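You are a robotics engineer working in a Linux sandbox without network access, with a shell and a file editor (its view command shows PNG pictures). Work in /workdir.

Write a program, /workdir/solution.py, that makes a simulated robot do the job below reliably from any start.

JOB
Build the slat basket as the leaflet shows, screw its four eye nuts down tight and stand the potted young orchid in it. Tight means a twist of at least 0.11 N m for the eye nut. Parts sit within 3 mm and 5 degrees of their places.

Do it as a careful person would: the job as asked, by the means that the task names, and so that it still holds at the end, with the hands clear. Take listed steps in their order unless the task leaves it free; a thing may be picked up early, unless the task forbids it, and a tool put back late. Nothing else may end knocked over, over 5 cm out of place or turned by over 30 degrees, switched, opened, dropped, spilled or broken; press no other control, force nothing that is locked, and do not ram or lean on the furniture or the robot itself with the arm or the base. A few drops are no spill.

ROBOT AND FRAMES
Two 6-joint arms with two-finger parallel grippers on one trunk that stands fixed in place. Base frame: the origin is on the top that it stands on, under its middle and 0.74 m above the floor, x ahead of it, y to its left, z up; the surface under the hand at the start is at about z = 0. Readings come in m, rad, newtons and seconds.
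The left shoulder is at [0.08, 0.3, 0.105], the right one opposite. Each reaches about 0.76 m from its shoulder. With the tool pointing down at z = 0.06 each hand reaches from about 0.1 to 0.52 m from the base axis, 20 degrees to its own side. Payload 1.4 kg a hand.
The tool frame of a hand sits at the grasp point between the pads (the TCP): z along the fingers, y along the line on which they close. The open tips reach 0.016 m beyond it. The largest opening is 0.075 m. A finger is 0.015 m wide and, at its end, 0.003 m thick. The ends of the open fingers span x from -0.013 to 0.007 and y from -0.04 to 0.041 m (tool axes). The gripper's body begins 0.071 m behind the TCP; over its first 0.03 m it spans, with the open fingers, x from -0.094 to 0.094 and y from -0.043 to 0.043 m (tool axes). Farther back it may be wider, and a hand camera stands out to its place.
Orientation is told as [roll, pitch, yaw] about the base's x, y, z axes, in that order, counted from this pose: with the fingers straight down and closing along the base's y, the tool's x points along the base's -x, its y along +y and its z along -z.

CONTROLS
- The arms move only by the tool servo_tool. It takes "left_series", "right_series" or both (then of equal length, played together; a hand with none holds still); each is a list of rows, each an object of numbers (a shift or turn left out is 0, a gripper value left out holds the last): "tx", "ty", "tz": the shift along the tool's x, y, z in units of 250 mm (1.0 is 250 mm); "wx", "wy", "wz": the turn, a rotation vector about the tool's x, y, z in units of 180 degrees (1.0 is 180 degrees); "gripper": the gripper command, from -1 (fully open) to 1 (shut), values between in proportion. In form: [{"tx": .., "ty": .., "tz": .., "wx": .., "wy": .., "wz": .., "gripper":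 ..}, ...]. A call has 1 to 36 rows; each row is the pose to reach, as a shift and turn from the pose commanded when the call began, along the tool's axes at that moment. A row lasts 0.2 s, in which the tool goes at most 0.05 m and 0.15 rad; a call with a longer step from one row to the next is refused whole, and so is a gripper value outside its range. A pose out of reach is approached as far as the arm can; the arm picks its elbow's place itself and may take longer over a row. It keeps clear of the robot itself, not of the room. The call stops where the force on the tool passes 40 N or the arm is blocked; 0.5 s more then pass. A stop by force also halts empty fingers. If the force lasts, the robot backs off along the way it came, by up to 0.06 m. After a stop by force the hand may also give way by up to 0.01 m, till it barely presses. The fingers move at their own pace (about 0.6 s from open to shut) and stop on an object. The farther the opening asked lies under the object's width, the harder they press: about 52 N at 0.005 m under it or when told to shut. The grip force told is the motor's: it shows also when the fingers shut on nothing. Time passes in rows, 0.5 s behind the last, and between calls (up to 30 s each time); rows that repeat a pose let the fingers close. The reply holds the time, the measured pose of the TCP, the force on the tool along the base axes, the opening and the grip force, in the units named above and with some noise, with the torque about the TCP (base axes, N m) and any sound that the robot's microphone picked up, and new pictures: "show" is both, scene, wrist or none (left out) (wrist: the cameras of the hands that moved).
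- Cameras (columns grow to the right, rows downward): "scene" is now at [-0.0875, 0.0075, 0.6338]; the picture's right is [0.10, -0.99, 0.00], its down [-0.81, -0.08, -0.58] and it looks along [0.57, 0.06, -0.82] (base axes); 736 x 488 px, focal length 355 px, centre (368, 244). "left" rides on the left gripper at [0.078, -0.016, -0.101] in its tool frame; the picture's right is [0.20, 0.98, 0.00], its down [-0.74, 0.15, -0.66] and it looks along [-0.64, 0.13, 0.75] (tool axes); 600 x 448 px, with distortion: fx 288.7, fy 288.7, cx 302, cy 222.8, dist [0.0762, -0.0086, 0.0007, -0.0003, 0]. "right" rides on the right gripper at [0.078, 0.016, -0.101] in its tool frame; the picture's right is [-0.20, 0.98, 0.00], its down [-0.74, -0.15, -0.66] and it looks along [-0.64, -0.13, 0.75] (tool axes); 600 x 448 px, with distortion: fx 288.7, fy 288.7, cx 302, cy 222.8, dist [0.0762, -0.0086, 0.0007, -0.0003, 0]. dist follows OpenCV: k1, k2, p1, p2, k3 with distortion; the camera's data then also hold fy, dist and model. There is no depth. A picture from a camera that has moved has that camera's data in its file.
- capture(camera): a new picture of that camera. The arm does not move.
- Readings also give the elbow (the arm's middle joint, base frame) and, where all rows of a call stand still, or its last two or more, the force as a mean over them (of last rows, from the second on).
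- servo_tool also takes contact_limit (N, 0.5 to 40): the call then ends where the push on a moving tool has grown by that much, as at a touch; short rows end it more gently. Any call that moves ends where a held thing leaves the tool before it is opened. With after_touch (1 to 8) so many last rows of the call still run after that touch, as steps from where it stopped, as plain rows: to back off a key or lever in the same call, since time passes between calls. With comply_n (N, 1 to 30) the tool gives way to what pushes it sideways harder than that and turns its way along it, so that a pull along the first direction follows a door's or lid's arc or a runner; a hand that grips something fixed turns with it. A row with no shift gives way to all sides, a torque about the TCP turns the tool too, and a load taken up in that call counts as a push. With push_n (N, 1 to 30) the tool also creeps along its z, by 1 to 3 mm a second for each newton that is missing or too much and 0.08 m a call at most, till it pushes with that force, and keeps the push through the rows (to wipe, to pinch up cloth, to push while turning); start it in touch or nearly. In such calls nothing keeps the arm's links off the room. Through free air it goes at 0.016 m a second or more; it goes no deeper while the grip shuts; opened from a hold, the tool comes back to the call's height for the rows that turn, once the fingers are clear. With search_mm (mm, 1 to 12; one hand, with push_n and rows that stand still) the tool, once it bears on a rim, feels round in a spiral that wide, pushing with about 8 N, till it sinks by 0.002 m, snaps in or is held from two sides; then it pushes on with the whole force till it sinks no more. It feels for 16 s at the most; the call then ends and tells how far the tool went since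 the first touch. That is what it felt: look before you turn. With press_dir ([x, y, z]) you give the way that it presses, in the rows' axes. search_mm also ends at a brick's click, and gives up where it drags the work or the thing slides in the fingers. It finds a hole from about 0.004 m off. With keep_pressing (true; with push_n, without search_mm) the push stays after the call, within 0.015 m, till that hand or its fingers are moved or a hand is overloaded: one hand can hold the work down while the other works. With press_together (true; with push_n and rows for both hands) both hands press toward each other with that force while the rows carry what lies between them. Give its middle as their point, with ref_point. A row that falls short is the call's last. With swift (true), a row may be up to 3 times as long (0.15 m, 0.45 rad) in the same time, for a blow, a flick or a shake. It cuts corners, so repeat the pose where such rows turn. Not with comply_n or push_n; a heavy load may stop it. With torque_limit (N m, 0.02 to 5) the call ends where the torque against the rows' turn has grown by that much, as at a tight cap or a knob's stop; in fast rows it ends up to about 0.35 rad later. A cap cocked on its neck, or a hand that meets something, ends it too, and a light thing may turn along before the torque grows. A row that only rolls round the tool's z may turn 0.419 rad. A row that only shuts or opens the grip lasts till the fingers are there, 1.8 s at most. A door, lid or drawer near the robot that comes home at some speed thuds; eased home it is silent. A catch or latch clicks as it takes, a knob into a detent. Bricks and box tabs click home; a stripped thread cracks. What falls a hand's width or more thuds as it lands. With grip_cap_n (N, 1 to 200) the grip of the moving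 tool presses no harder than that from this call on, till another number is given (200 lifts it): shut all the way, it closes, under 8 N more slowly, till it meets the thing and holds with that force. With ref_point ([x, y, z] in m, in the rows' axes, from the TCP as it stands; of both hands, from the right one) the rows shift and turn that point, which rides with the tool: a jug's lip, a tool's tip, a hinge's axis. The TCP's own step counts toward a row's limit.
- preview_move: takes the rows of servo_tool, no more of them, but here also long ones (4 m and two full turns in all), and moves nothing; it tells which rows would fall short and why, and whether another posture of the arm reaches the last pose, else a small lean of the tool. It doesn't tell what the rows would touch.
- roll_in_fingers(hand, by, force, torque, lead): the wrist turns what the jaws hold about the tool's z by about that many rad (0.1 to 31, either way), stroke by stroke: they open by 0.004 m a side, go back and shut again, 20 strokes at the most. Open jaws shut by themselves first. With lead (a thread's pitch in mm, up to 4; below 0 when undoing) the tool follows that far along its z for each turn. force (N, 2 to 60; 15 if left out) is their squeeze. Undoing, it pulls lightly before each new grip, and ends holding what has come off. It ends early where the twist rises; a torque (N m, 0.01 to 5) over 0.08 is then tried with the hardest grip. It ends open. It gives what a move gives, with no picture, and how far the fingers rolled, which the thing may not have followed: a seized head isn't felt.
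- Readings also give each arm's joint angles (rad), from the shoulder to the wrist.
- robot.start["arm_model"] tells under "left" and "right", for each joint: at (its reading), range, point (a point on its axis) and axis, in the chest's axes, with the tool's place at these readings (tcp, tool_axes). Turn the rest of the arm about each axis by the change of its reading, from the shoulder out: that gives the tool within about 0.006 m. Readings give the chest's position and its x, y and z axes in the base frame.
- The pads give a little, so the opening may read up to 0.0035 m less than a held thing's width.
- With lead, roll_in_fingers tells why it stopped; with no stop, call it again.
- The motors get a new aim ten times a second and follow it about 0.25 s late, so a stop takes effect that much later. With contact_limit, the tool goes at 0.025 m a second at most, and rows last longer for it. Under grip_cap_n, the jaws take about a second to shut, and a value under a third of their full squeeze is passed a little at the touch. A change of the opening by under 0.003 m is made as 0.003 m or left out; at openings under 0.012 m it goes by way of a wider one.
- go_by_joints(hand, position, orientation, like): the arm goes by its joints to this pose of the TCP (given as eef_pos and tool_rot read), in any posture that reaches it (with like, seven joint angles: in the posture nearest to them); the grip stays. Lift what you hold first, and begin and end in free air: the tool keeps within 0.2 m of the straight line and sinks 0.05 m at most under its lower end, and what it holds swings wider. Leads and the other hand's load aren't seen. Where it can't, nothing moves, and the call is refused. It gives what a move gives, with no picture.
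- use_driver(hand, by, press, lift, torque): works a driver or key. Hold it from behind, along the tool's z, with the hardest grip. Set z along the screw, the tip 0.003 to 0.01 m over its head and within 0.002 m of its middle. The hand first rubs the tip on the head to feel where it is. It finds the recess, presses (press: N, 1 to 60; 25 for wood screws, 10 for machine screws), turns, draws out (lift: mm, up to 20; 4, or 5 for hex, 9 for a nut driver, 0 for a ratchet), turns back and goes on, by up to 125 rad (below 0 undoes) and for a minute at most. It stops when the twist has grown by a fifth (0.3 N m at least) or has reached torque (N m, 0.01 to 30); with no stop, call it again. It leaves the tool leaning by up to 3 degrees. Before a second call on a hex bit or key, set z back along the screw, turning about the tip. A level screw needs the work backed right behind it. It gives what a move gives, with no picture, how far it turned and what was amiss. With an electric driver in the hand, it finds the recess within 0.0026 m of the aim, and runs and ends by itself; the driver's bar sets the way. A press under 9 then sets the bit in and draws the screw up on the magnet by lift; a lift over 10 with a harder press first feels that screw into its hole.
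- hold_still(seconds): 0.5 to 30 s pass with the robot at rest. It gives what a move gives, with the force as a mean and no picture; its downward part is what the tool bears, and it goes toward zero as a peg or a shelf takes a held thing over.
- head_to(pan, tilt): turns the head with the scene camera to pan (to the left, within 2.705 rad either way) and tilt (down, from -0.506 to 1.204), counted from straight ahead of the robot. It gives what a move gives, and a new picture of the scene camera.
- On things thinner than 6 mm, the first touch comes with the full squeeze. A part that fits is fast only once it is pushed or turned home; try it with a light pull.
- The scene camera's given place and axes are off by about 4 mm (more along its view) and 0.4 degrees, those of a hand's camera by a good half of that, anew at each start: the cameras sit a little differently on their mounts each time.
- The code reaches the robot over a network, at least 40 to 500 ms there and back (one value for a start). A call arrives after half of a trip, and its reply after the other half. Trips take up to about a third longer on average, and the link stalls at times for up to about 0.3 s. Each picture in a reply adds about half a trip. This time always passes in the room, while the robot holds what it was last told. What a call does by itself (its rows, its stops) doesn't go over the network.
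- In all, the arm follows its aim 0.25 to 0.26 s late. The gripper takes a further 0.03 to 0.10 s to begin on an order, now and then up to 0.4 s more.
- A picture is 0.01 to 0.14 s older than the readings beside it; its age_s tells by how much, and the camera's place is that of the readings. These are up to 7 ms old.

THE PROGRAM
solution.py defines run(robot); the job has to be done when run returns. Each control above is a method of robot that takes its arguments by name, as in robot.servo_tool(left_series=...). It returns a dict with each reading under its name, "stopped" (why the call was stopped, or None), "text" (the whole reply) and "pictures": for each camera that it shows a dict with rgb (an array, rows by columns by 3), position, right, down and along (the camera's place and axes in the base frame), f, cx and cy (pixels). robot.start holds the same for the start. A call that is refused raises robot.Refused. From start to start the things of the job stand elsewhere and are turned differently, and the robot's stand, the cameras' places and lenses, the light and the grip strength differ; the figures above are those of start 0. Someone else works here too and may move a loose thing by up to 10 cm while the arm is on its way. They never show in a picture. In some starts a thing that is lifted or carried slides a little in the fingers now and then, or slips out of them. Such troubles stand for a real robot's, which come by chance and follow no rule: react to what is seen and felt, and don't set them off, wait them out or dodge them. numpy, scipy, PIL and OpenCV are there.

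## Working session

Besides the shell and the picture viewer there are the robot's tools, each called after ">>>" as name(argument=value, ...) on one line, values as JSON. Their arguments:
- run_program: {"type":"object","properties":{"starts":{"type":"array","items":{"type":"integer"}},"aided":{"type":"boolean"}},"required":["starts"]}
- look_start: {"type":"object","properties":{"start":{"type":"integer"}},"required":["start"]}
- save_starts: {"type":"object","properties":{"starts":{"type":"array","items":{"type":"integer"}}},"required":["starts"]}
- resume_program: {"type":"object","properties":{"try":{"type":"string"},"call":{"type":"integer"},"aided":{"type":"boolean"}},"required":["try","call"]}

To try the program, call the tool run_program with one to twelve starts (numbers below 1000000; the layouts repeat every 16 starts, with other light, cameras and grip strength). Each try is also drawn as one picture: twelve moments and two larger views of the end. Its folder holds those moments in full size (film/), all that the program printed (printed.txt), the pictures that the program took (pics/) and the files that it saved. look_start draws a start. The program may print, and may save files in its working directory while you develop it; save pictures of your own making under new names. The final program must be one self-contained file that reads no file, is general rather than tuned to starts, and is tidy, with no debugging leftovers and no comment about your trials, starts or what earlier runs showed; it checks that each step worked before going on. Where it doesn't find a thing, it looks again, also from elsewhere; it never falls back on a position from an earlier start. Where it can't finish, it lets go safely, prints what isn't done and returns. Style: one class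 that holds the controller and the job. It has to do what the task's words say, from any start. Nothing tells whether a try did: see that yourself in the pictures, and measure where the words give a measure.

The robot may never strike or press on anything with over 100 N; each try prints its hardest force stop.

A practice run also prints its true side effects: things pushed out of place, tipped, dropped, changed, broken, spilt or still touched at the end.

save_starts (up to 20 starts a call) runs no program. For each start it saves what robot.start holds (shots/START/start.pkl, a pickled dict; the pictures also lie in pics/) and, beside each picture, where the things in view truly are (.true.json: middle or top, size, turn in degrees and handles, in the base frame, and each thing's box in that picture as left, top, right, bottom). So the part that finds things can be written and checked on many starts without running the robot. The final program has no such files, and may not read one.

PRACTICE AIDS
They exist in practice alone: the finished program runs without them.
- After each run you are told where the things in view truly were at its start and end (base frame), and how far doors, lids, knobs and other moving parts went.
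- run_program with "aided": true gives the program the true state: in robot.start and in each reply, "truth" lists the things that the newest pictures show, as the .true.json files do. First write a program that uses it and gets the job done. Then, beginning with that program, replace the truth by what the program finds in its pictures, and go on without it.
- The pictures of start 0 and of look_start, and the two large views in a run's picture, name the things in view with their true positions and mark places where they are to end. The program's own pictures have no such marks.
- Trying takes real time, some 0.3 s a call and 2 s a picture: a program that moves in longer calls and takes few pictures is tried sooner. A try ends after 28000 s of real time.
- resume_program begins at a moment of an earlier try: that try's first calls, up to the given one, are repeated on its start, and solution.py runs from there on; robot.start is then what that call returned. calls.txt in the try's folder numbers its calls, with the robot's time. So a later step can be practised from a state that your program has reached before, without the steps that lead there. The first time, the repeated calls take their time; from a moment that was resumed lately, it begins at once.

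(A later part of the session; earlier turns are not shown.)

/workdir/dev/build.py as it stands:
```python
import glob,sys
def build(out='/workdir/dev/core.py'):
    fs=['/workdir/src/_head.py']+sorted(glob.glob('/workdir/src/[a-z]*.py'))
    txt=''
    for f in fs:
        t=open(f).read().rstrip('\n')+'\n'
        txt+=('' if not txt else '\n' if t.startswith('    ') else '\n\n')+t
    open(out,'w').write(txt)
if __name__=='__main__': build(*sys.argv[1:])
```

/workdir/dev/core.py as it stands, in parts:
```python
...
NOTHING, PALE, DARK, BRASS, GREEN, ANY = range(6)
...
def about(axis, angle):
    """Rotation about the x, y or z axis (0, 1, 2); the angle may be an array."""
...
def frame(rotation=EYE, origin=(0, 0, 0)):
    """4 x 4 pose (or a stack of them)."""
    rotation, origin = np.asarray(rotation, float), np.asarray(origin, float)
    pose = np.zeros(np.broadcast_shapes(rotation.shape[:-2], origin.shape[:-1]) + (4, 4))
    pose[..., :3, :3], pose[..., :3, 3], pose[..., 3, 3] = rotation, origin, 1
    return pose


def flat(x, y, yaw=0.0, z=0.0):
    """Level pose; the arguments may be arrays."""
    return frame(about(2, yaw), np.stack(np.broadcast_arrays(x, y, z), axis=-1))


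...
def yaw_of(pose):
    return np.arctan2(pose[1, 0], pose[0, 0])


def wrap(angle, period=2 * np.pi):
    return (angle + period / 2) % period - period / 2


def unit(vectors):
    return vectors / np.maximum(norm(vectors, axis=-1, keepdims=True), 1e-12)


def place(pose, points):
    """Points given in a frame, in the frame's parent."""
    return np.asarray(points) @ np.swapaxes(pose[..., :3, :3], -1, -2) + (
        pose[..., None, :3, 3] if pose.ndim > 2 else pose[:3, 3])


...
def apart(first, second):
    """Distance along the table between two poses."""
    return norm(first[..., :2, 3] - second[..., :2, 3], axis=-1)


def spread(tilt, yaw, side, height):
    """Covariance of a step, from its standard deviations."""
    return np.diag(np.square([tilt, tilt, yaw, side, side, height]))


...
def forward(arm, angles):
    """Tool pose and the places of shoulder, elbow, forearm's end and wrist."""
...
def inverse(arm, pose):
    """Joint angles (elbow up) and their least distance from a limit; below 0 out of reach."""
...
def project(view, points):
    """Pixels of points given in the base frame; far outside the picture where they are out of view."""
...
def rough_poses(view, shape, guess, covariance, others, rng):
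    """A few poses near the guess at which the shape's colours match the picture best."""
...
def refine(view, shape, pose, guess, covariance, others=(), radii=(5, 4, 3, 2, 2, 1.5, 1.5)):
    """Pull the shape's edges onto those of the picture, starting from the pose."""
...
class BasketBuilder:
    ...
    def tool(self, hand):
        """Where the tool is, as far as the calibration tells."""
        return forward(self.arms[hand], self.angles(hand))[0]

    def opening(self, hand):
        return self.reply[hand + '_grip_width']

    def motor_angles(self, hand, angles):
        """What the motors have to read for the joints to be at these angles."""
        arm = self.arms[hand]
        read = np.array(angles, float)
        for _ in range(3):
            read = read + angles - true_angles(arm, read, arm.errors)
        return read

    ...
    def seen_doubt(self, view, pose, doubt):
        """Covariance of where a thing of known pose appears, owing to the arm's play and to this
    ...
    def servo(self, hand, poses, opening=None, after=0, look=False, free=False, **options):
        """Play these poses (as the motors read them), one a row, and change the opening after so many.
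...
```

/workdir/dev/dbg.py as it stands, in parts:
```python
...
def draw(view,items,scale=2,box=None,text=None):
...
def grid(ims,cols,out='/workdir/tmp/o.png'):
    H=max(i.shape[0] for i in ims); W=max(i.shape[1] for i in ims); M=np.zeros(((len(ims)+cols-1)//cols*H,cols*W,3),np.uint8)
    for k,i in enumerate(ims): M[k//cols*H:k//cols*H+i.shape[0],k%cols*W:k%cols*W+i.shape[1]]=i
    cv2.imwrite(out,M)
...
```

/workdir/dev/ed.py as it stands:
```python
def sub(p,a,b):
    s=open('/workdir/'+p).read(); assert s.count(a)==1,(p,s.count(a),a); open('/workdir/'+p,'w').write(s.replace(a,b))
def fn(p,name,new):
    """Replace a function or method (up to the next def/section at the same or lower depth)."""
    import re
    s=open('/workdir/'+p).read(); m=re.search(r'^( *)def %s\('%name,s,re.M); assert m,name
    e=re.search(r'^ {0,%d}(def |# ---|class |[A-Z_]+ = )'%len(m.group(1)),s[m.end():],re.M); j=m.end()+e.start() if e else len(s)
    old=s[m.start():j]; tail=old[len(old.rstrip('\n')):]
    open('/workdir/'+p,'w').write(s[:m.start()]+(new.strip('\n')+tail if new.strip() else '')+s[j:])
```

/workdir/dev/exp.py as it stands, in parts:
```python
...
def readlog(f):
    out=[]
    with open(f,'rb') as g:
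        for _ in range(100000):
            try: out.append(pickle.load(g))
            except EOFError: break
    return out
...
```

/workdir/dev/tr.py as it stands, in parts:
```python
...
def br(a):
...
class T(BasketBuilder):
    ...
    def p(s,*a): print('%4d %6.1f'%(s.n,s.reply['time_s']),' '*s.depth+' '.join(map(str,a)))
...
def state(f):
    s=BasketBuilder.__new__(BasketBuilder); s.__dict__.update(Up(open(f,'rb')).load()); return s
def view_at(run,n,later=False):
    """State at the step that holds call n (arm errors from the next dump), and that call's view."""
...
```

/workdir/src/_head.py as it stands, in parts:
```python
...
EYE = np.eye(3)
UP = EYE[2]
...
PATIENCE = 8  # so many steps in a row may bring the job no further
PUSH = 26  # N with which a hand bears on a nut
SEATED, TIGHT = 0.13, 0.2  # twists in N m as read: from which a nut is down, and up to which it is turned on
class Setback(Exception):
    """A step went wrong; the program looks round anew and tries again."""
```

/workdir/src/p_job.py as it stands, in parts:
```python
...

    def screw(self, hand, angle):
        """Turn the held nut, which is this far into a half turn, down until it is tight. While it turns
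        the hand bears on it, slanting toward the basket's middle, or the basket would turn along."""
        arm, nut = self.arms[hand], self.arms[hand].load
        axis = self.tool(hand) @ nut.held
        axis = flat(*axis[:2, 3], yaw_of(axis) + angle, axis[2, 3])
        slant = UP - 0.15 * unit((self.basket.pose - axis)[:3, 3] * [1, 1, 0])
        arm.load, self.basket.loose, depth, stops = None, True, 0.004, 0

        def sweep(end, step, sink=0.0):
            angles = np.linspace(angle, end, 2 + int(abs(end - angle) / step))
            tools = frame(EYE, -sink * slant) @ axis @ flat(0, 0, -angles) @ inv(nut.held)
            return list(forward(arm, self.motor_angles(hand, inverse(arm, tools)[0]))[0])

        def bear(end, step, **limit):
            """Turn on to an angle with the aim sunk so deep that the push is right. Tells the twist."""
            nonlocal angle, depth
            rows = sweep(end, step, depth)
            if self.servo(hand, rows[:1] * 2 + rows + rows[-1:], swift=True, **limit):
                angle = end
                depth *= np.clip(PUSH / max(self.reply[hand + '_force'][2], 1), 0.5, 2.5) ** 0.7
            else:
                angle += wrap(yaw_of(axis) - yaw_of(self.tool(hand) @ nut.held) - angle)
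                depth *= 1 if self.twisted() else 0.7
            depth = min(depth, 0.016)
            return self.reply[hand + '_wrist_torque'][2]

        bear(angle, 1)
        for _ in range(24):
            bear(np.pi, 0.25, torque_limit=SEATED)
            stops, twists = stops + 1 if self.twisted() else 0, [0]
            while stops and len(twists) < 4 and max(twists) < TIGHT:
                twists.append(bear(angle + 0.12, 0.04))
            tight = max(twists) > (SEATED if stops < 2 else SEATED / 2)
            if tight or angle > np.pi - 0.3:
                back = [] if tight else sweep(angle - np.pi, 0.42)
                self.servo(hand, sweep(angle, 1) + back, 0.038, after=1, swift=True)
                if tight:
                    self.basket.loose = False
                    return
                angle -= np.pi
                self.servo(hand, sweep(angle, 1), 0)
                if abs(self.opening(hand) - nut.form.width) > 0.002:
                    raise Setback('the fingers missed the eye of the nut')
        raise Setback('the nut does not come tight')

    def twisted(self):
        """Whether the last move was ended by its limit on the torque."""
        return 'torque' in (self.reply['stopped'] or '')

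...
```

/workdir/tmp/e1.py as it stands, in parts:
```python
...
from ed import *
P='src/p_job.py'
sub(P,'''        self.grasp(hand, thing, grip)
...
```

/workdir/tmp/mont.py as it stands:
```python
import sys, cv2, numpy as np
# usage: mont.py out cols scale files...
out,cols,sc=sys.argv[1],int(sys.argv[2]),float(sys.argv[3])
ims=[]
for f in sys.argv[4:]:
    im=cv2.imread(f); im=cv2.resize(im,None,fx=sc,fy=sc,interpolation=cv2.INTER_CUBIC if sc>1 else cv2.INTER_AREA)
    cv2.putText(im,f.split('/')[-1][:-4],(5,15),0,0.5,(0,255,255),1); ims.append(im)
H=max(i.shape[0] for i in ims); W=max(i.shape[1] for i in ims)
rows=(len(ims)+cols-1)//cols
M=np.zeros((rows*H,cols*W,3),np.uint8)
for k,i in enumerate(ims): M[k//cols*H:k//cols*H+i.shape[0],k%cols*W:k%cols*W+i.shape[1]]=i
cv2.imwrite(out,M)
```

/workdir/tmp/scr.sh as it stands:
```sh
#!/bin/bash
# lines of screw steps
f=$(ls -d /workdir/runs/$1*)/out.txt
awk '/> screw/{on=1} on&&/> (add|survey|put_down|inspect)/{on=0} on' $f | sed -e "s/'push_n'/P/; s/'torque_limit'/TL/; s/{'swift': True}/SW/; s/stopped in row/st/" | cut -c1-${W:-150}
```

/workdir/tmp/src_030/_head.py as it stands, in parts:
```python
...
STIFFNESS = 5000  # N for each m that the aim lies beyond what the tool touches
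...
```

```bash
cd /workdir; tmp/scr.sh 031 | sed "s/'swift': True/SW/" | cut -c1-135; grep -e '!!' runs/031*/out.txt
```

```text
 213  519.7  > screw left 0.0000
 214  522.5   . L 5 SW (146.9,51.9,125.6 y-150 t0) F [1.6, 1.9, 14.3] Tz 0.02 w 0.005 
 215  526.7   . L 17 {SW, TL: 0.13} (145.0,49.9,126.3 y31 t0) F [-5.5, -2.1, 19.7] Tz 0.03 w 0.0047 
 216  529.9   . L 11 SW (148.5,51.5,125.4 y-150 t0) F [0.7, -0.9, -0.2] Tz -0.01 w 0.0377 
 217  531.5   . L 2  (148.2,51.8,125.3 y-150 t0) F [-0.5, 0.3, -0.1] Tz -0.02 w 0.0047 
 218  535.6   . L 17 {SW, TL: 0.13} (144.7,50.1,124.2 y31 t1) F [-3.8, 0.0, 22.7] Tz 0.0 w 0.0047 
 219  538.8   . L 11 SW (148.9,51.1,124.9 y-150 t1) F [0.1, -1.8, -0.2] Tz -0.01 w 0.0377 
 220  540.2   . L 2  (148.7,52.1,125.5 y-149 t0) F [-1.1, 0.3, -0.3] Tz 0.0 w 0.0047 
 221  544.4   . L 17 {SW, TL: 0.13} (144.5,49.8,124.3 y31 t1) F [-2.8, -2.8, 22.7] Tz 0.05 w 0.0047 
 222  547.5   . L 11 SW (149.0,51.1,125.5 y-150 t1) F [-0.4, 0.5, 0.0] Tz -0.01 w 0.0377 
 223  548.9   . L 2  (148.8,52.1,125.1 y-150 t0) F [-0.2, -0.6, 0.2] Tz 0.02 w 0.0047 
 224  553.1   . L 17 {SW, TL: 0.13} (144.7,50.7,123.1 y31 t1) F [-5.3, -1.5, 23.9] Tz 0.04 w 0.0047 
 225  556.5   . L 11 SW (148.9,51.2,125.1 y-149 t0) F [0.3, -1.0, 0.6] Tz -0.02 w 0.0377 
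 226  558.1   . L 2  (148.7,51.8,125.4 y-149 t0) F [-0.7, -0.5, 1.1] Tz 0.0 w 0.005 
 227  562.2   . L 17 {SW, TL: 0.13} (144.6,50.7,123.4 y31 t1) F [-3.8, -1.1, 22.8] Tz 0.05 w 0.005 
 228  565.4   . L 11 SW (149.0,51.3,125.5 y-150 t0) F [0.8, -0.4, -0.2] Tz 0.01 w 0.038 
 229  566.8   . L 2  (148.9,51.7,125.1 y-149 t0) F [-0.5, -0.3, 0.8] Tz 0.0 w 0.0047 
 230  571.0   . L 17 {SW, TL: 0.13} (144.8,50.4,121.2 y31 t0) F [-4.8, -1.6, 23.1] Tz 0.02 w 0.005 
 231  574.1   . L 11 SW (149.0,51.6,124.7 y-150 t0) F [0.0, -1.5, -0.1] Tz -0.02 w 0.038 
 232  575.5   . L 2  (149.2,52.1,125.1 y-149 t0) F [-1.1, 0.0, 0.8] Tz 0.01 w 0.0047 
 233  579.7   . L 17 {SW, TL: 0.13} (144.2,50.0,120.9 y31 t1) F [-3.9, -1.1, 25.2] Tz 0.04 w 0.005 
 234  583.0   . L 11 SW (149.2,52.0,124.6 y-150 t1) F [0.8, -0.2, 0.8] Tz 0.0 w 0.038 
 235  584.4   . L 2  (149.1,52.1,124.6 y-150 t0) F [-0.4, 0.5, 0.8] Tz 0.02 w 0.0047 
 236  588.6   . L 17 {SW, TL: 0.13} (144.6,50.6,121.1 y31 t1) F [-5.5, -2.0, 25.7] Tz -0.02 w 0.005 
 237  592.0   . L 11 SW (148.3,51.5,125.6 y-149 t0) F [0.4, -0.7, 0.9] Tz -0.05 w 0.038 
 238  593.5   . L 2  (148.4,51.9,125.4 y-149 t0) F [0.1, -1.2, 0.2] Tz -0.02 w 0.0047 
 239  597.7   . L 17 {SW, TL: 0.13} (145.0,50.0,120.8 y31 t1) F [-5.7, -0.6, 24.8] Tz 0.06 w 0.0047 
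 240  600.9   . L 11 SW (149.3,51.6,125.0 y-150 t0) F [1.3, -1.7, -0.5] Tz -0.02 w 0.0377 
 241  602.2   . L 2  (149.3,52.0,124.8 y-150 t0) F [0.0, -1.9, -0.4] Tz -0.02 w 0.0047 
 242  606.4   . L 17 {SW, TL: 0.13} (144.6,50.4,120.9 y31 t0) F [-3.3, -0.5, 25.4] Tz 0.02 w 0.0047 
 243  610.0   . L 11 SW (149.2,51.5,125.3 y-150 t0) F [-0.5, -1.5, 0.1] Tz 0.02 w 0.0377 
 244  611.5   . L 2  (148.6,51.7,125.0 y-149 t0) F [0.6, 0.0, 0.6] Tz -0.01 w 0.0047 
 245  615.7   . L 17 {SW, TL: 0.13} (145.1,49.9,120.8 y31 t1) F [-4.4, 0.5, 24.7] Tz 0.06 w 0.0047 
 246  619.1   . L 11 SW (148.6,50.8,124.8 y-149 t1) F [1.5, -0.2, -0.3] Tz 0.01 w 0.0377 
 247  620.5   . L 2  (148.6,52.0,124.6 y-149 t0) F [0.5, -1.6, 0.6] Tz -0.03 w 0.0047 
 248  624.7   . L 17 {SW, TL: 0.13} (144.9,50.5,120.3 y31 t1) F [-5.9, -1.2, 24.6] Tz 0.02 w 0.0047 
 249  627.9   . L 11 SW (149.3,50.6,125.4 y-150 t0) F [0.0, -0.7, 0.1] Tz 0.0 w 0.0377 
 250  629.2   . L 2  (149.0,52.0,125.3 y-150 t0) F [0.4, -0.9, 1.8] Tz 0.04 w 0.005 
 251  631.2   . L 17 {SW, TL: 0.13} (147.0,50.2,124.5 y-174 t1) F [2.3, -0.6, 12.7] Tz -0.12 w 0.005 ['st 6 (left hand): the torque gre
 252  633.6   . L 8 SW (145.8,50.8,119.3 y-179 t1) F [6.3, 1.4, 31.2] Tz 0.14 w 0.005 
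 253  636.0   . L 8 SW (145.3,49.8,119.7 y175 t1) F [4.8, -1.3, 27.5] Tz 0.13 w 0.005 
 254  638.4   . L 8 SW (145.0,49.2,120.4 y168 t1) F [2.3, -0.2, 25.0] Tz 0.15 w 0.005 
 255  640.2   . L 2 SW (146.3,49.7,123.9 y167 t0) F [0.6, -0.6, -0.2] Tz 0.03 w 0.038 
 283  706.4  > screw left 0.0000
 284  710.0   . L 5 SW (246.1,30.1,123.8 y-130 t1) F [1.5, -0.5, 11.1] Tz -0.01 w 0.0047 
 285  714.2   . L 17 {SW, TL: 0.13} (247.6,31.2,123.8 y50 t1) F [0.7, 0.4, 17.4] Tz 0.02 w 0.0047 
 286  717.4   . L 11 SW (248.9,28.5,123.8 y-130 t1) F [1.1, -2.1, 0.3] Tz 0.01 w 0.0377 
 287  718.8   . L 2  (248.2,29.6,123.4 y-130 t1) F [-1.8, 1.0, 0.4] Tz 0.02 w 0.0047 
 288  723.0   . L 17 {SW, TL: 0.13} (248.4,30.6,122.7 y50 t2) F [0.1, -2.8, 20.4] Tz 0.02 w 0.005 
 289  726.2   . L 11 SW (247.2,28.7,124.4 y-130 t0) F [1.0, -0.3, 1.4] Tz 0.0 w 0.038 
 290  727.7   . L 2  (247.5,28.7,124.5 y-130 t0) F [0.0, -0.7, 0.0] Tz -0.04 w 0.005 
 291  732.0   . L 17 {SW, TL: 0.13} (249.7,32.0,122.6 y50 t2) F [1.1, -1.9, 21.6] Tz 0.02 w 0.005 
 292  735.2   . L 11 SW (248.5,30.0,122.8 y-130 t1) F [0.0, 0.8, -0.8] Tz -0.02 w 0.038 
 293  736.7   . L 2  (248.4,29.6,123.5 y-130 t1) F [-0.2, 0.0, -0.8] Tz -0.01 w 0.0047 
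 294  740.9   . L 17 {SW, TL: 0.13} (248.3,31.4,120.6 y50 t2) F [-0.6, -1.5, 23.8] Tz 0.04 w 0.005 
 295  744.5   . L 11 SW (248.5,29.5,124.0 y-130 t1) F [0.4, 0.3, 0.3] Tz -0.03 w 0.038 
 296  746.0   . L 2  (248.3,29.5,123.9 y-130 t1) F [-0.7, 0.3, -0.1] Tz 0.0 w 0.0047 
 297  750.2   . L 17 {SW, TL: 0.13} (248.3,31.6,120.3 y50 t2) F [0.3, -1.1, 23.4] Tz 0.0 w 0.005 
 298  753.4   . L 11 SW (248.7,28.8,124.1 y-130 t1) F [0.7, -1.3, 1.4] Tz -0.03 w 0.038 
 299  754.8   . L 2  (248.2,29.0,123.7 y-130 t1) F [0.4, 0.6, 0.0] Tz -0.01 w 0.0047 
 300  759.0   . L 17 {SW, TL: 0.13} (248.8,32.2,120.0 y50 t2) F [-0.3, -2.9, 23.8] Tz 0.01 w 0.005 
watchdog kill
```

```bash
cd /workdir; cat > tmp/e2.py <<'E'
import sys; sys.path.insert(0,'dev')
from ed import *
P='src/p_job.py'
fn(P,'screw','''
    def screw(self, hand, angle):
        """Turn the held nut, which is this far into a half turn, down until it is tight. While it turns
        the hand bears on it, slanting toward the basket's middle, or the basket would turn along."""
        arm, nut = self.arms[hand], self.arms[hand].load
        axis = self.tool(hand) @ nut.held
        axis = flat(*axis[:2, 3], yaw_of(axis) + angle, axis[2, 3])
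        wanted = PUSH * (UP - 0.15 * unit((self.basket.pose - axis)[:3, 3] * [1, 1, 0]))
        sinks = np.array([-0.005 * UP, 0 * UP])  # of the aim: a fixed part, and one that turns with the hand
        arm.load, self.basket.loose, stops = None, True, 0

        def sweep(end, step=1.0, sunk=False):
            angles = np.linspace(angle, end, 2 + int(abs(end - angle) / step))
            shifts = frame(EYE, sunk * (sinks[0] + about(2, -angles) @ sinks[1]))
            tools = shifts @ axis @ flat(0, 0, -angles) @ inv(nut.held)
            return list(forward(arm, self.motor_angles(hand, inverse(arm, tools)[0]))[0])

        def bear(end, step=1.0, **limit):
            """Turn on to an angle with the aim sunk, and learn from the force how to sink it. Tells the twist."""
            nonlocal angle
            rows = sweep(end, step, True)
            if self.servo(hand, [arm.aim] + rows + rows[-1:], 0, swift=True, **limit):
                angle, miss = end, np.clip((self.reply[hand + '_force'] - wanted) / STIFFNESS, -0.003, 0.003) / 2
                sinks[:] = np.clip(sinks + [miss, about(2, angle) @ miss], (-0.005, -0.005, -0.011), 0.005)
            else:
                angle += wrap(yaw_of(axis) - yaw_of(self.tool(hand) @ nut.held) - angle)
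                sinks[:] *= 1 if self.twisted() else 0.7
            if abs(self.opening(hand) - nut.form.width) > 0.002:
                raise Setback('the fingers missed the eye of the nut')
            return self.reply[hand + '_wrist_torque'][2]

        def lean():
            for _ in range(3):
                bear(angle)
                if norm(self.reply[hand + '_force'] - wanted) < 0.25 * PUSH:
                    return

        for _ in range(24):
            lean()
            bear(np.pi, 0.25, torque_limit=SEATED)
            stops, twists = stops + 1 if self.twisted() else 0, [0]
            if stops:
                lean()
            while stops and len(twists) < 5 and max(twists) < TIGHT:
                twists.append(bear(angle + 0.11, 0.04))
            tight = max(twists) > (SEATED if stops < 2 else SEATED / 2)
            if tight or angle > np.pi - 0.3:
                self.servo(hand, sweep(angle) + ([] if tight else sweep(angle - np.pi, 0.42)), 0.038, after=1, swift=True)
                angle -= np.pi
            if tight:
                self.basket.loose = False
                return
        raise Setback('the nut does not come tight')
''')
sub('src/_head.py','PUSH = 26 ','STIFFNESS = 4000  # N for each m that the aim lies beyond what the tool touches, at most\nPUSH = 26 ')
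E
python3 tmp/e2.py && python3 dev/build.py && sed -i 's/330/1000/' solution.py
```

```text
(no output)
```

>>> resume_program(try="030_start20", call=194, aided=true)

```text
start 20: the program ran to its end; ended at 1107 s after 200 calls; force stops 0; side effects: none; picture: runs/032_start20/film.png
truly, at the start (base frame, m): slat basket floor middle [0.385, 0.14, 0.049], turned -80.0 degrees; dark slat middle [0.334, 0.369, 0.008], turned -86.0 degrees; dark slat middle [0.375, 0.247, 0.008], turned 175.0 degrees; pale slat middle [0.209, 0.03, 0.008], turned 128.0 degrees; pale slat middle [0.111, -0.115, 0.008], turned 139.0 degrees; dark slat middle [0.456, 0.383, 0.008], turned -86.0 degrees; dark slat middle [0.503, 0.334, 0.008], turned 100.0 degrees; pale slat middle [0.443, -0.227, 0.008], turned 113.0 degrees; pale slat middle [0.449, 0.006, 0.008], turned -24.0 degrees; potted young orchid middle [0.328, -0.227, 0.06], turned -163.0 degrees; eye nut middle [0.225, 0.135, 0.006], turned -138.0 degrees; eye nut middle [0.147, 0.135, 0.006], turned -66.0 degrees; eye nut middle [0.192, 0.217, 0.006], turned -152.0 degrees; blue mister middle [0.401, 0.562, 0.042], turned -90.0 degrees; slat basket leaflet middle [0.644, 0.15, 0.133], turned -90.0 degrees; blue mister middle [0.453, 0.562, 0.042], turned -90.0 degrees
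truly, at the end (base frame, m): slat basket floor middle [0.202, 0.005, 0.049], turned -89.0 degrees; dark slat middle [0.202, -0.047, 0.038], turned -179.0 degrees; dark slat middle [0.201, 0.056, 0.037], turned -179.0 degrees; pale slat middle [0.254, 0.005, 0.052], turned 90.0 degrees; pale slat middle [0.254, 0.005, 0.082], turned 90.0 degrees; dark slat middle [0.202, -0.048, 0.067], turned -179.0 degrees; dark slat middle [0.202, 0.057, 0.067], turned -180.0 degrees; pale slat middle [0.151, 0.003, 0.082], turned 90.0 degrees; pale slat middle [0.151, 0.004, 0.052], turned -89.0 degrees; potted young orchid middle [0.328, -0.227, 0.06], turned -163.0 degrees; eye nut middle [0.225, 0.135, 0.006], turned -138.0 degrees; eye nut middle [0.254, 0.057, 0.108], turned -158.0 degrees; eye nut middle [0.15, 0.056, 0.108], turned -180.0 degrees; eye nut middle [0.192, 0.217, 0.006], turned -152.0 degrees
calls 394 sim 1107 real 747 left {'orchid': 1, 'dark slat': 0, 'pale slat': 0, 'nut': 2}
336 add: a part could not be picked up
345 add: a part could not be picked up
353 add: a part could not be picked up
361 add: a part could not be picked up
369 add: a part could not be picked up
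377 add: a part could not be picked up
385 add: a part could not be picked up
393 add: a part could not be picked up
```

```bash
cd /workdir; tmp/scr.sh 032 | sed "s/'swift': True/SW/" | cut -c1-125 | awk '{a[NR]=$0} END{for(i=1;i<=NR;i++) if(i<12 || (i>35&&i<56) || i>NR-12) print a[i]}'; W=200 tmp/lg 032 326 336 | head -40
```

```text
 213  525.0  > screw left 0.0000
 214  527.9   . L 4 SW (147.8,52.9,126.5 y-149 t0) F [1.8, 0.1, 16.0] Tz 0.01 w 0.0047 
 215  529.5   . L 4 SW (147.2,52.7,125.2 y-149 t1) F [1.0, 1.0, 22.7] Tz -0.05 w 0.005 
 216  533.5   . L 16 {SW, TL: 0.13} (145.7,51.1,125.4 y31 t1) F [-4.2, -1.2, 22.9] Tz 0.04 w 0.005 
 217  536.6   . L 11 SW (149.4,52.7,126.0 y-150 t0) F [-0.1, -1.0, -0.6] Tz -0.02 w 0.038 
 218  538.4   . L 4 SW (148.5,53.0,124.3 y-149 t1) F [1.7, 2.4, 21.5] Tz -0.03 w 0.0047 
 219  542.4   . L 16 {SW, TL: 0.13} (144.5,51.7,123.5 y31 t1) F [-3.7, -1.0, 23.7] Tz -0.01 w 0.0047 
 220  545.6   . L 11 SW (150.3,51.4,127.1 y-149 t0) F [0.0, -0.7, 0.4] Tz -0.01 w 0.0377 
 221  547.3   . L 4 SW (149.2,52.9,123.4 y-149 t1) F [1.2, 1.2, 22.9] Tz -0.04 w 0.0047 
 222  551.3   . L 16 {SW, TL: 0.13} (144.7,50.8,122.4 y31 t1) F [-3.2, -1.7, 23.7] Tz 0.02 w 0.005 
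 223  554.5   . L 11 SW (150.6,51.9,126.1 y-149 t0) F [0.2, -1.3, 0.8] Tz -0.01 w 0.038 
 248  629.6   . L 4 SW (148.8,53.5,119.7 y-149 t2) F [0.7, 1.7, 25.1] Tz 0.04 w 0.0047 
 249  633.7   . L 16 {SW, TL: 0.13} (147.9,52.0,121.6 y32 t2) F [-4.2, -0.6, 24.6] Tz 0.02 w 0.0047 
 250  636.9   . L 11 SW (149.5,51.6,126.1 y-149 t0) F [0.6, -0.9, 0.6] Tz 0.01 w 0.0377 
 251  638.7   . L 4 SW (148.4,53.4,120.5 y-149 t3) F [1.0, 1.9, 24.3] Tz 0.06 w 0.0047 
 252  640.5   . L 16 {SW, TL: 0.13} (147.1,52.8,125.1 y-176 t4) F [3.1, -0.6, 13.7] Tz -0.11 w 0.0047 ['st 5 (left hand): the
 253  642.1   . L 4 SW (147.1,53.8,119.7 y-176 t4) F [4.1, 1.4, 30.6] Tz -0.04 w 0.0047 
 254  643.7   . L 4 SW (147.3,53.8,119.7 y-176 t4) F [1.1, 2.6, 27.8] Tz -0.01 w 0.0047 
 255  645.7   . L 6 SW (147.3,53.5,120.0 y180 t4) F [1.3, 1.3, 26.4] Tz 0.2 w 0.0047 
 256  647.5   . L 2 SW (148.6,51.9,124.1 y179 t1) F [0.5, 0.1, -0.1] Tz 0.04 w 0.0377 
 283  710.5  > screw left 0.0000
 284  713.3   . L 4 SW (250.5,56.6,123.0 y-119 t1) F [2.1, 1.5, 15.0] Tz -0.05 w 0.0047 
 285  714.9   . L 4 SW (250.3,56.5,122.5 y-119 t1) F [2.1, 2.5, 19.3] Tz -0.03 w 0.0047 
 286  716.5   . L 4 SW (249.8,56.8,122.0 y-119 t1) F [1.7, 3.2, 24.0] Tz -0.01 w 0.0047 
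 287  720.5   . L 16 {SW, TL: 0.13} (250.9,57.2,122.3 y61 t1) F [-0.8, -0.6, 23.1] Tz 0.0 w 0.0047 
 288  723.7   . L 11 SW (251.6,54.5,122.9 y-120 t1) F [1.4, -0.5, -0.4] Tz -0.04 w 0.0377 
 289  725.5   . L 4 SW (249.7,54.5,121.0 y-119 t1) F [2.9, 2.4, 23.2] Tz -0.06 w 0.005 
 290  729.5   . L 16 {SW, TL: 0.13} (252.3,58.0,121.6 y61 t1) F [0.1, -1.0, 22.5] Tz 0.04 w 0.005 
 291  732.7   . L 11 SW (252.8,53.1,124.1 y-119 t1) F [1.5, -1.1, -0.1] Tz -0.02 w 0.038 
 292  734.5   . L 4 SW (249.9,53.8,120.0 y-119 t2) F [2.7, 2.1, 24.2] Tz -0.03 w 0.005 
 293  738.5   . L 16 {SW, TL: 0.13} (252.6,58.0,120.8 y61 t1) F [0.8, -0.1, 23.9] Tz 0.03 w 0.005 
 319  817.7   . L 4 SW (249.9,54.5,116.6 y-119 t2) F [2.1, 4.7, 27.2] Tz 0.0 w 0.005 
 320  822.1   . L 16 {SW, TL: 0.13} (250.7,55.4,120.2 y61 t3) F [0.0, -0.7, 25.8] Tz 0.04 w 0.005 
 321  825.3   . L 11 SW (251.4,53.6,123.1 y-119 t1) F [1.6, -0.9, 1.6] Tz 0.0 w 0.038 
 322  827.3   . L 4 SW (249.7,54.1,117.4 y-119 t2) F [1.7, 3.5, 24.4] Tz -0.02 w 0.005 
 323  829.0   . L 16 {SW, TL: 0.13} (250.2,53.5,121.9 y-136 t3) F [2.4, 1.3, 14.9] Tz -0.09 w 0.005 ['st 5 (left hand): the t
 324  830.6   . L 4 SW (248.9,54.2,115.7 y-136 t2) F [4.8, 4.6, 33.2] Tz -0.03 w 0.005 
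 325  832.2   . L 4 SW (249.1,54.1,115.8 y-136 t2) F [2.8, 4.9, 29.6] Tz -0.01 w 0.005 
 326  834.2   . L 6 SW (248.8,54.1,116.1 y-141 t2) F [3.8, 4.3, 26.9] Tz 0.12 w 0.005 
 327  836.1   . L 6 SW (249.0,54.2,116.2 y-147 t2) F [3.4, 3.2, 27.4] Tz 0.12 w 0.005 
 328  838.1   . L 6 SW (248.8,54.1,116.4 y-153 t1) F [4.0, 3.2, 27.7] Tz 0.19 w 0.005 
 329  840.1   . L 6 SW (248.5,53.8,116.4 y-159 t1) F [4.5, 4.2, 26.6] Tz 0.27 w 0.005 
 330  841.5   . L 2 SW (247.7,55.2,119.6 y-161 t1) F [-0.7, 0.7, 0.4] Tz 0.05 w 0.038 
 330  841.5 > add nut
 330  841.5  > choose_grip [nut~(234.2,123.0,10.1 y-140 t77) nut~(200.1,204.2,10.1 y-150 t77)]
 330  841.5  < choose_grip [left nut~(200.1,204.2,10.1 y-150 t77) 2] cpu 0.2
 330  841.5  > take left nut~(200.1,204.2,10.1 y-150 t77) 2
 331  846.7   sight nut None moved [0. 0. 0.] TRUE d(-0.8,2.7) z6.0 yaw-152 tilt103
 331  846.7   parts ['orchid(326.6,-227.7,0.0 y-0 t0)1.70', 'nut~(234.2,123.0,10.1 y-140 t77)1.93', 'nut~(197.6,199.0,10.1 y-150 t77)1.82'] missing [0, 0, 0, 0]
 331  846.7  < take False cpu 1.8
 331  846.7  > choose_grip [nut~(234.2,123.0,10.1 y-140 t77) nut~(197.6,199.0,10.1 y-150 t77)]
 331  846.7  < choose_grip [left nut~(197.6,199.0,10.1 y-150 t77) 2] cpu 0.1
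 331  846.7  > take left nut~(197.6,199.0,10.1 y-150 t77) 2
 332  850.0   sight nut None moved [0. 0. 0.] TRUE d(-3.3,-2.5) z6.0 yaw-152 tilt103
 332  850.0   parts ['orchid(326.6,-227.7,0.0 y-0 t0)1.70', 'nut~(234.2,123.0,10.1 y-140 t77)1.93', 'nut~(197.1,197.9,10.1 y-150 t77)1.79'] missing [0, 0, 0, 0]
 332  850.0  < take False cpu 2.4
 332  850.0  > choose_grip [nut~(234.2,123.0,10.1 y-140 t77) nut~(197.1,197.9,10.1 y-150 t77)]
 332  850.0  < choose_grip [left nut~(197.1,197.9,10.1 y-150 t77) 2] cpu 0.2
 332  850.0  > take left nut~(197.1,197.9,10.1 y-150 t77) 2
 333  854.1   sight nut None moved [0. 0. 0.] TRUE d(-3.8,-3.6) z6.0 yaw-152 tilt103
 333  854.1   parts ['orchid(326.6,-227.7,0.0 y-0 t0)1.70', 'nut~(234.2,123.0,10.1 y-140 t77)1.93', 'nut~(197.1,198.0,10.1 y-150 t77)1.78'] missing [0, 0, 0, 0]
 333  854.1  < take False cpu 2.2
 333  854.1  > choose_grip [nut~(234.2,123.0,10.1 y-140 t77) nut~(197.1,198.0,10.1 y-150 t77)]
 333  854.1  < choose_grip [left nut~(197.1,198.0,10.1 y-150 t77) 2] cpu 0.1
 333  854.1  > take left nut~(197.1,198.0,10.1 y-150 t77) 2
 334  857.8   sight nut None moved [0. 0. 0.] TRUE d(-3.8,-3.6) z6.0 yaw-152 tilt103
 334  857.8   parts ['orchid(326.6,-227.7,0.0 y-0 t0)1.70', 'nut~(234.2,123.0,10.1 y-140 t77)1.93', 'nut~(198.3,198.9,10.1 y-150 t77)1.78'] missing [0, 0, 0, 0]
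 334  857.8  < take False cpu 1.7
 334  857.8  > choose_grip [nut~(234.2,123.0,10.1 y-140 t77) nut~(198.3,198.9,10.1 y-150 t77)]
 334  857.8  < choose_grip [left nut~(198.3,198.9,10.1 y-150 t77) 2] cpu 0.1
 334  857.8  > take left nut~(198.3,198.9,10.1 y-150 t77) 2
 335  861.0   sight nut None moved [0. 0. 0.] TRUE d(-2.6,-2.6) z6.0 yaw-152 tilt103
 335  861.0   parts ['orchid(326.6,-227.7,0.0 y-0 t0)1.70', 'nut~(234.2,123.0,10.1 y-140 t77)1.93', 'nut~(198.3,197.8,10.1 y-150 t77)1.79'] missing [0, 0, 0, 0]
 335  861.0  < take False cpu 1.9
 335  861.0  > choose_grip [nut~(234.2,123.0,10.1 y-140 t77) nut~(198.3,197.8,10.1 y-150 t77)]
 335  861.0  < choose_grip [left nut~(198.3,197.8,10.1 y-150 t77) 2] cpu 0.1
 335  861.0  > take left nut~(198.3,197.8,10.1 y-150 t77) 2
 336  864.5   sight nut None moved [0. 0. 0.] TRUE d(-2.6,-3.7) z6.0 yaw-152 tilt103
 336  864.5   parts ['orchid(326.6,-227.7,0.0 y-0 t0)1.70', 'nut~(234.2,123.0,10.1 y-140 t77)1.93', 'nut~(197.3,199.0,10.1 y-150 t77)1.80'] missing [0, 0, 0, 0]
 336  864.5  < take False cpu 1.6
 336  864.5  !! Setback a part could not be picked up
 336  864.5 > survey
```

```bash
cd /workdir; python3 tmp/mont.py tmp/o.png 2 0.8 runs/032_start20/v0331_nut.jpg runs/032_start20/v0334_nut.jpg; W=200 tmp/lg 032 331 331 all | head -2
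```

```text
 331  846.7   . L 20  (189.2,222.8,46.9 y120 t21) F [-0.2, -0.3, -0.4] Tz 0.02 w 0.045 
 331  846.7   sight nut None moved [0. 0. 0.] TRUE d(-0.8,2.7) z6.0 yaw-152 tilt103
```

View /workdir/tmp/o.png

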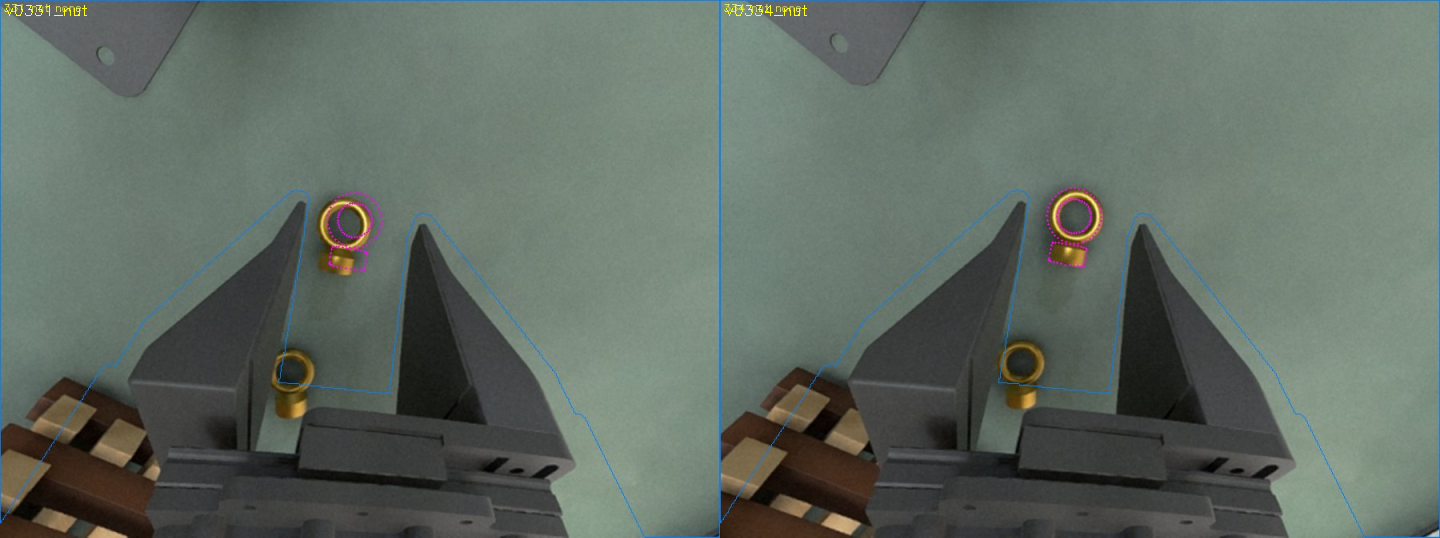

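```bash
cd /workdir; cat > tmp/t2.py <<'E'
import sys; sys.path.insert(0,'dev')
from tr import *
import dbg
s=state('runs/032_start20/st0330.pkl')
L=readlog('runs/032_start20/log.pkl'); import glob
P=[f for f in sorted(glob.glob('runs/032_start20/pics/*.png'),key=lambda f:int(os.path.basename(f).split('_')[0])) if not os.path.basename(f).startswith('000')]
C=[e for e in L if e[1] in('head_to','capture') or e[2].get('show')=='wrist']
print(len(P),len(C))
s,v=view_at('032_start20',334)
nut=min(s.parts,key=lambda p:apart(p.pose,flat(.198,.199)))
g=flat(.1971,.198,np.radians(-150))@nut.form.rest
doubt=s.seen_doubt(v,g,s.arms['left'].doubt)+spread(0.003,0.1,0.009,0.001)
ims=[]
for st in [g,*rough_poses(v,nut.shape,g,doubt,(),np.random.default_rng(0))]:
    f=refine(v,nut.shape,st,g,doubt); print(br(f))
    u=project(v,place(g,[0,0,.018])); ims.append(draw(v,[(nut.shape,f.pose)],scale=5,box=(u[0]-40,u[1]-40,80,90)))
for k in (BRASS,ANY):
    v2=SimpleNamespace(**{**v.__dict__,'rgb':np.dstack([255*v.colours[k]]*3)}); ims.append(draw(v2,[],scale=5,box=(u[0]-40,u[1]-40,80,90)))
grid(ims,4)
E
python3 tmp/t2.py
```

```text
74 74
n125 e0.26 c0.35 s1.7(203.6,181.1,9.8 y-157 t77)
n114 e0.39 c0.93 s13.6(197.9,196.3,6.3 y-156 t77)
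n114 e0.44 c0.90 s8.7(197.5,196.7,7.7 y-158 t77)
n114 e0.44 c0.89 s4.5(198.1,196.4,8.8 y-153 t77)
```

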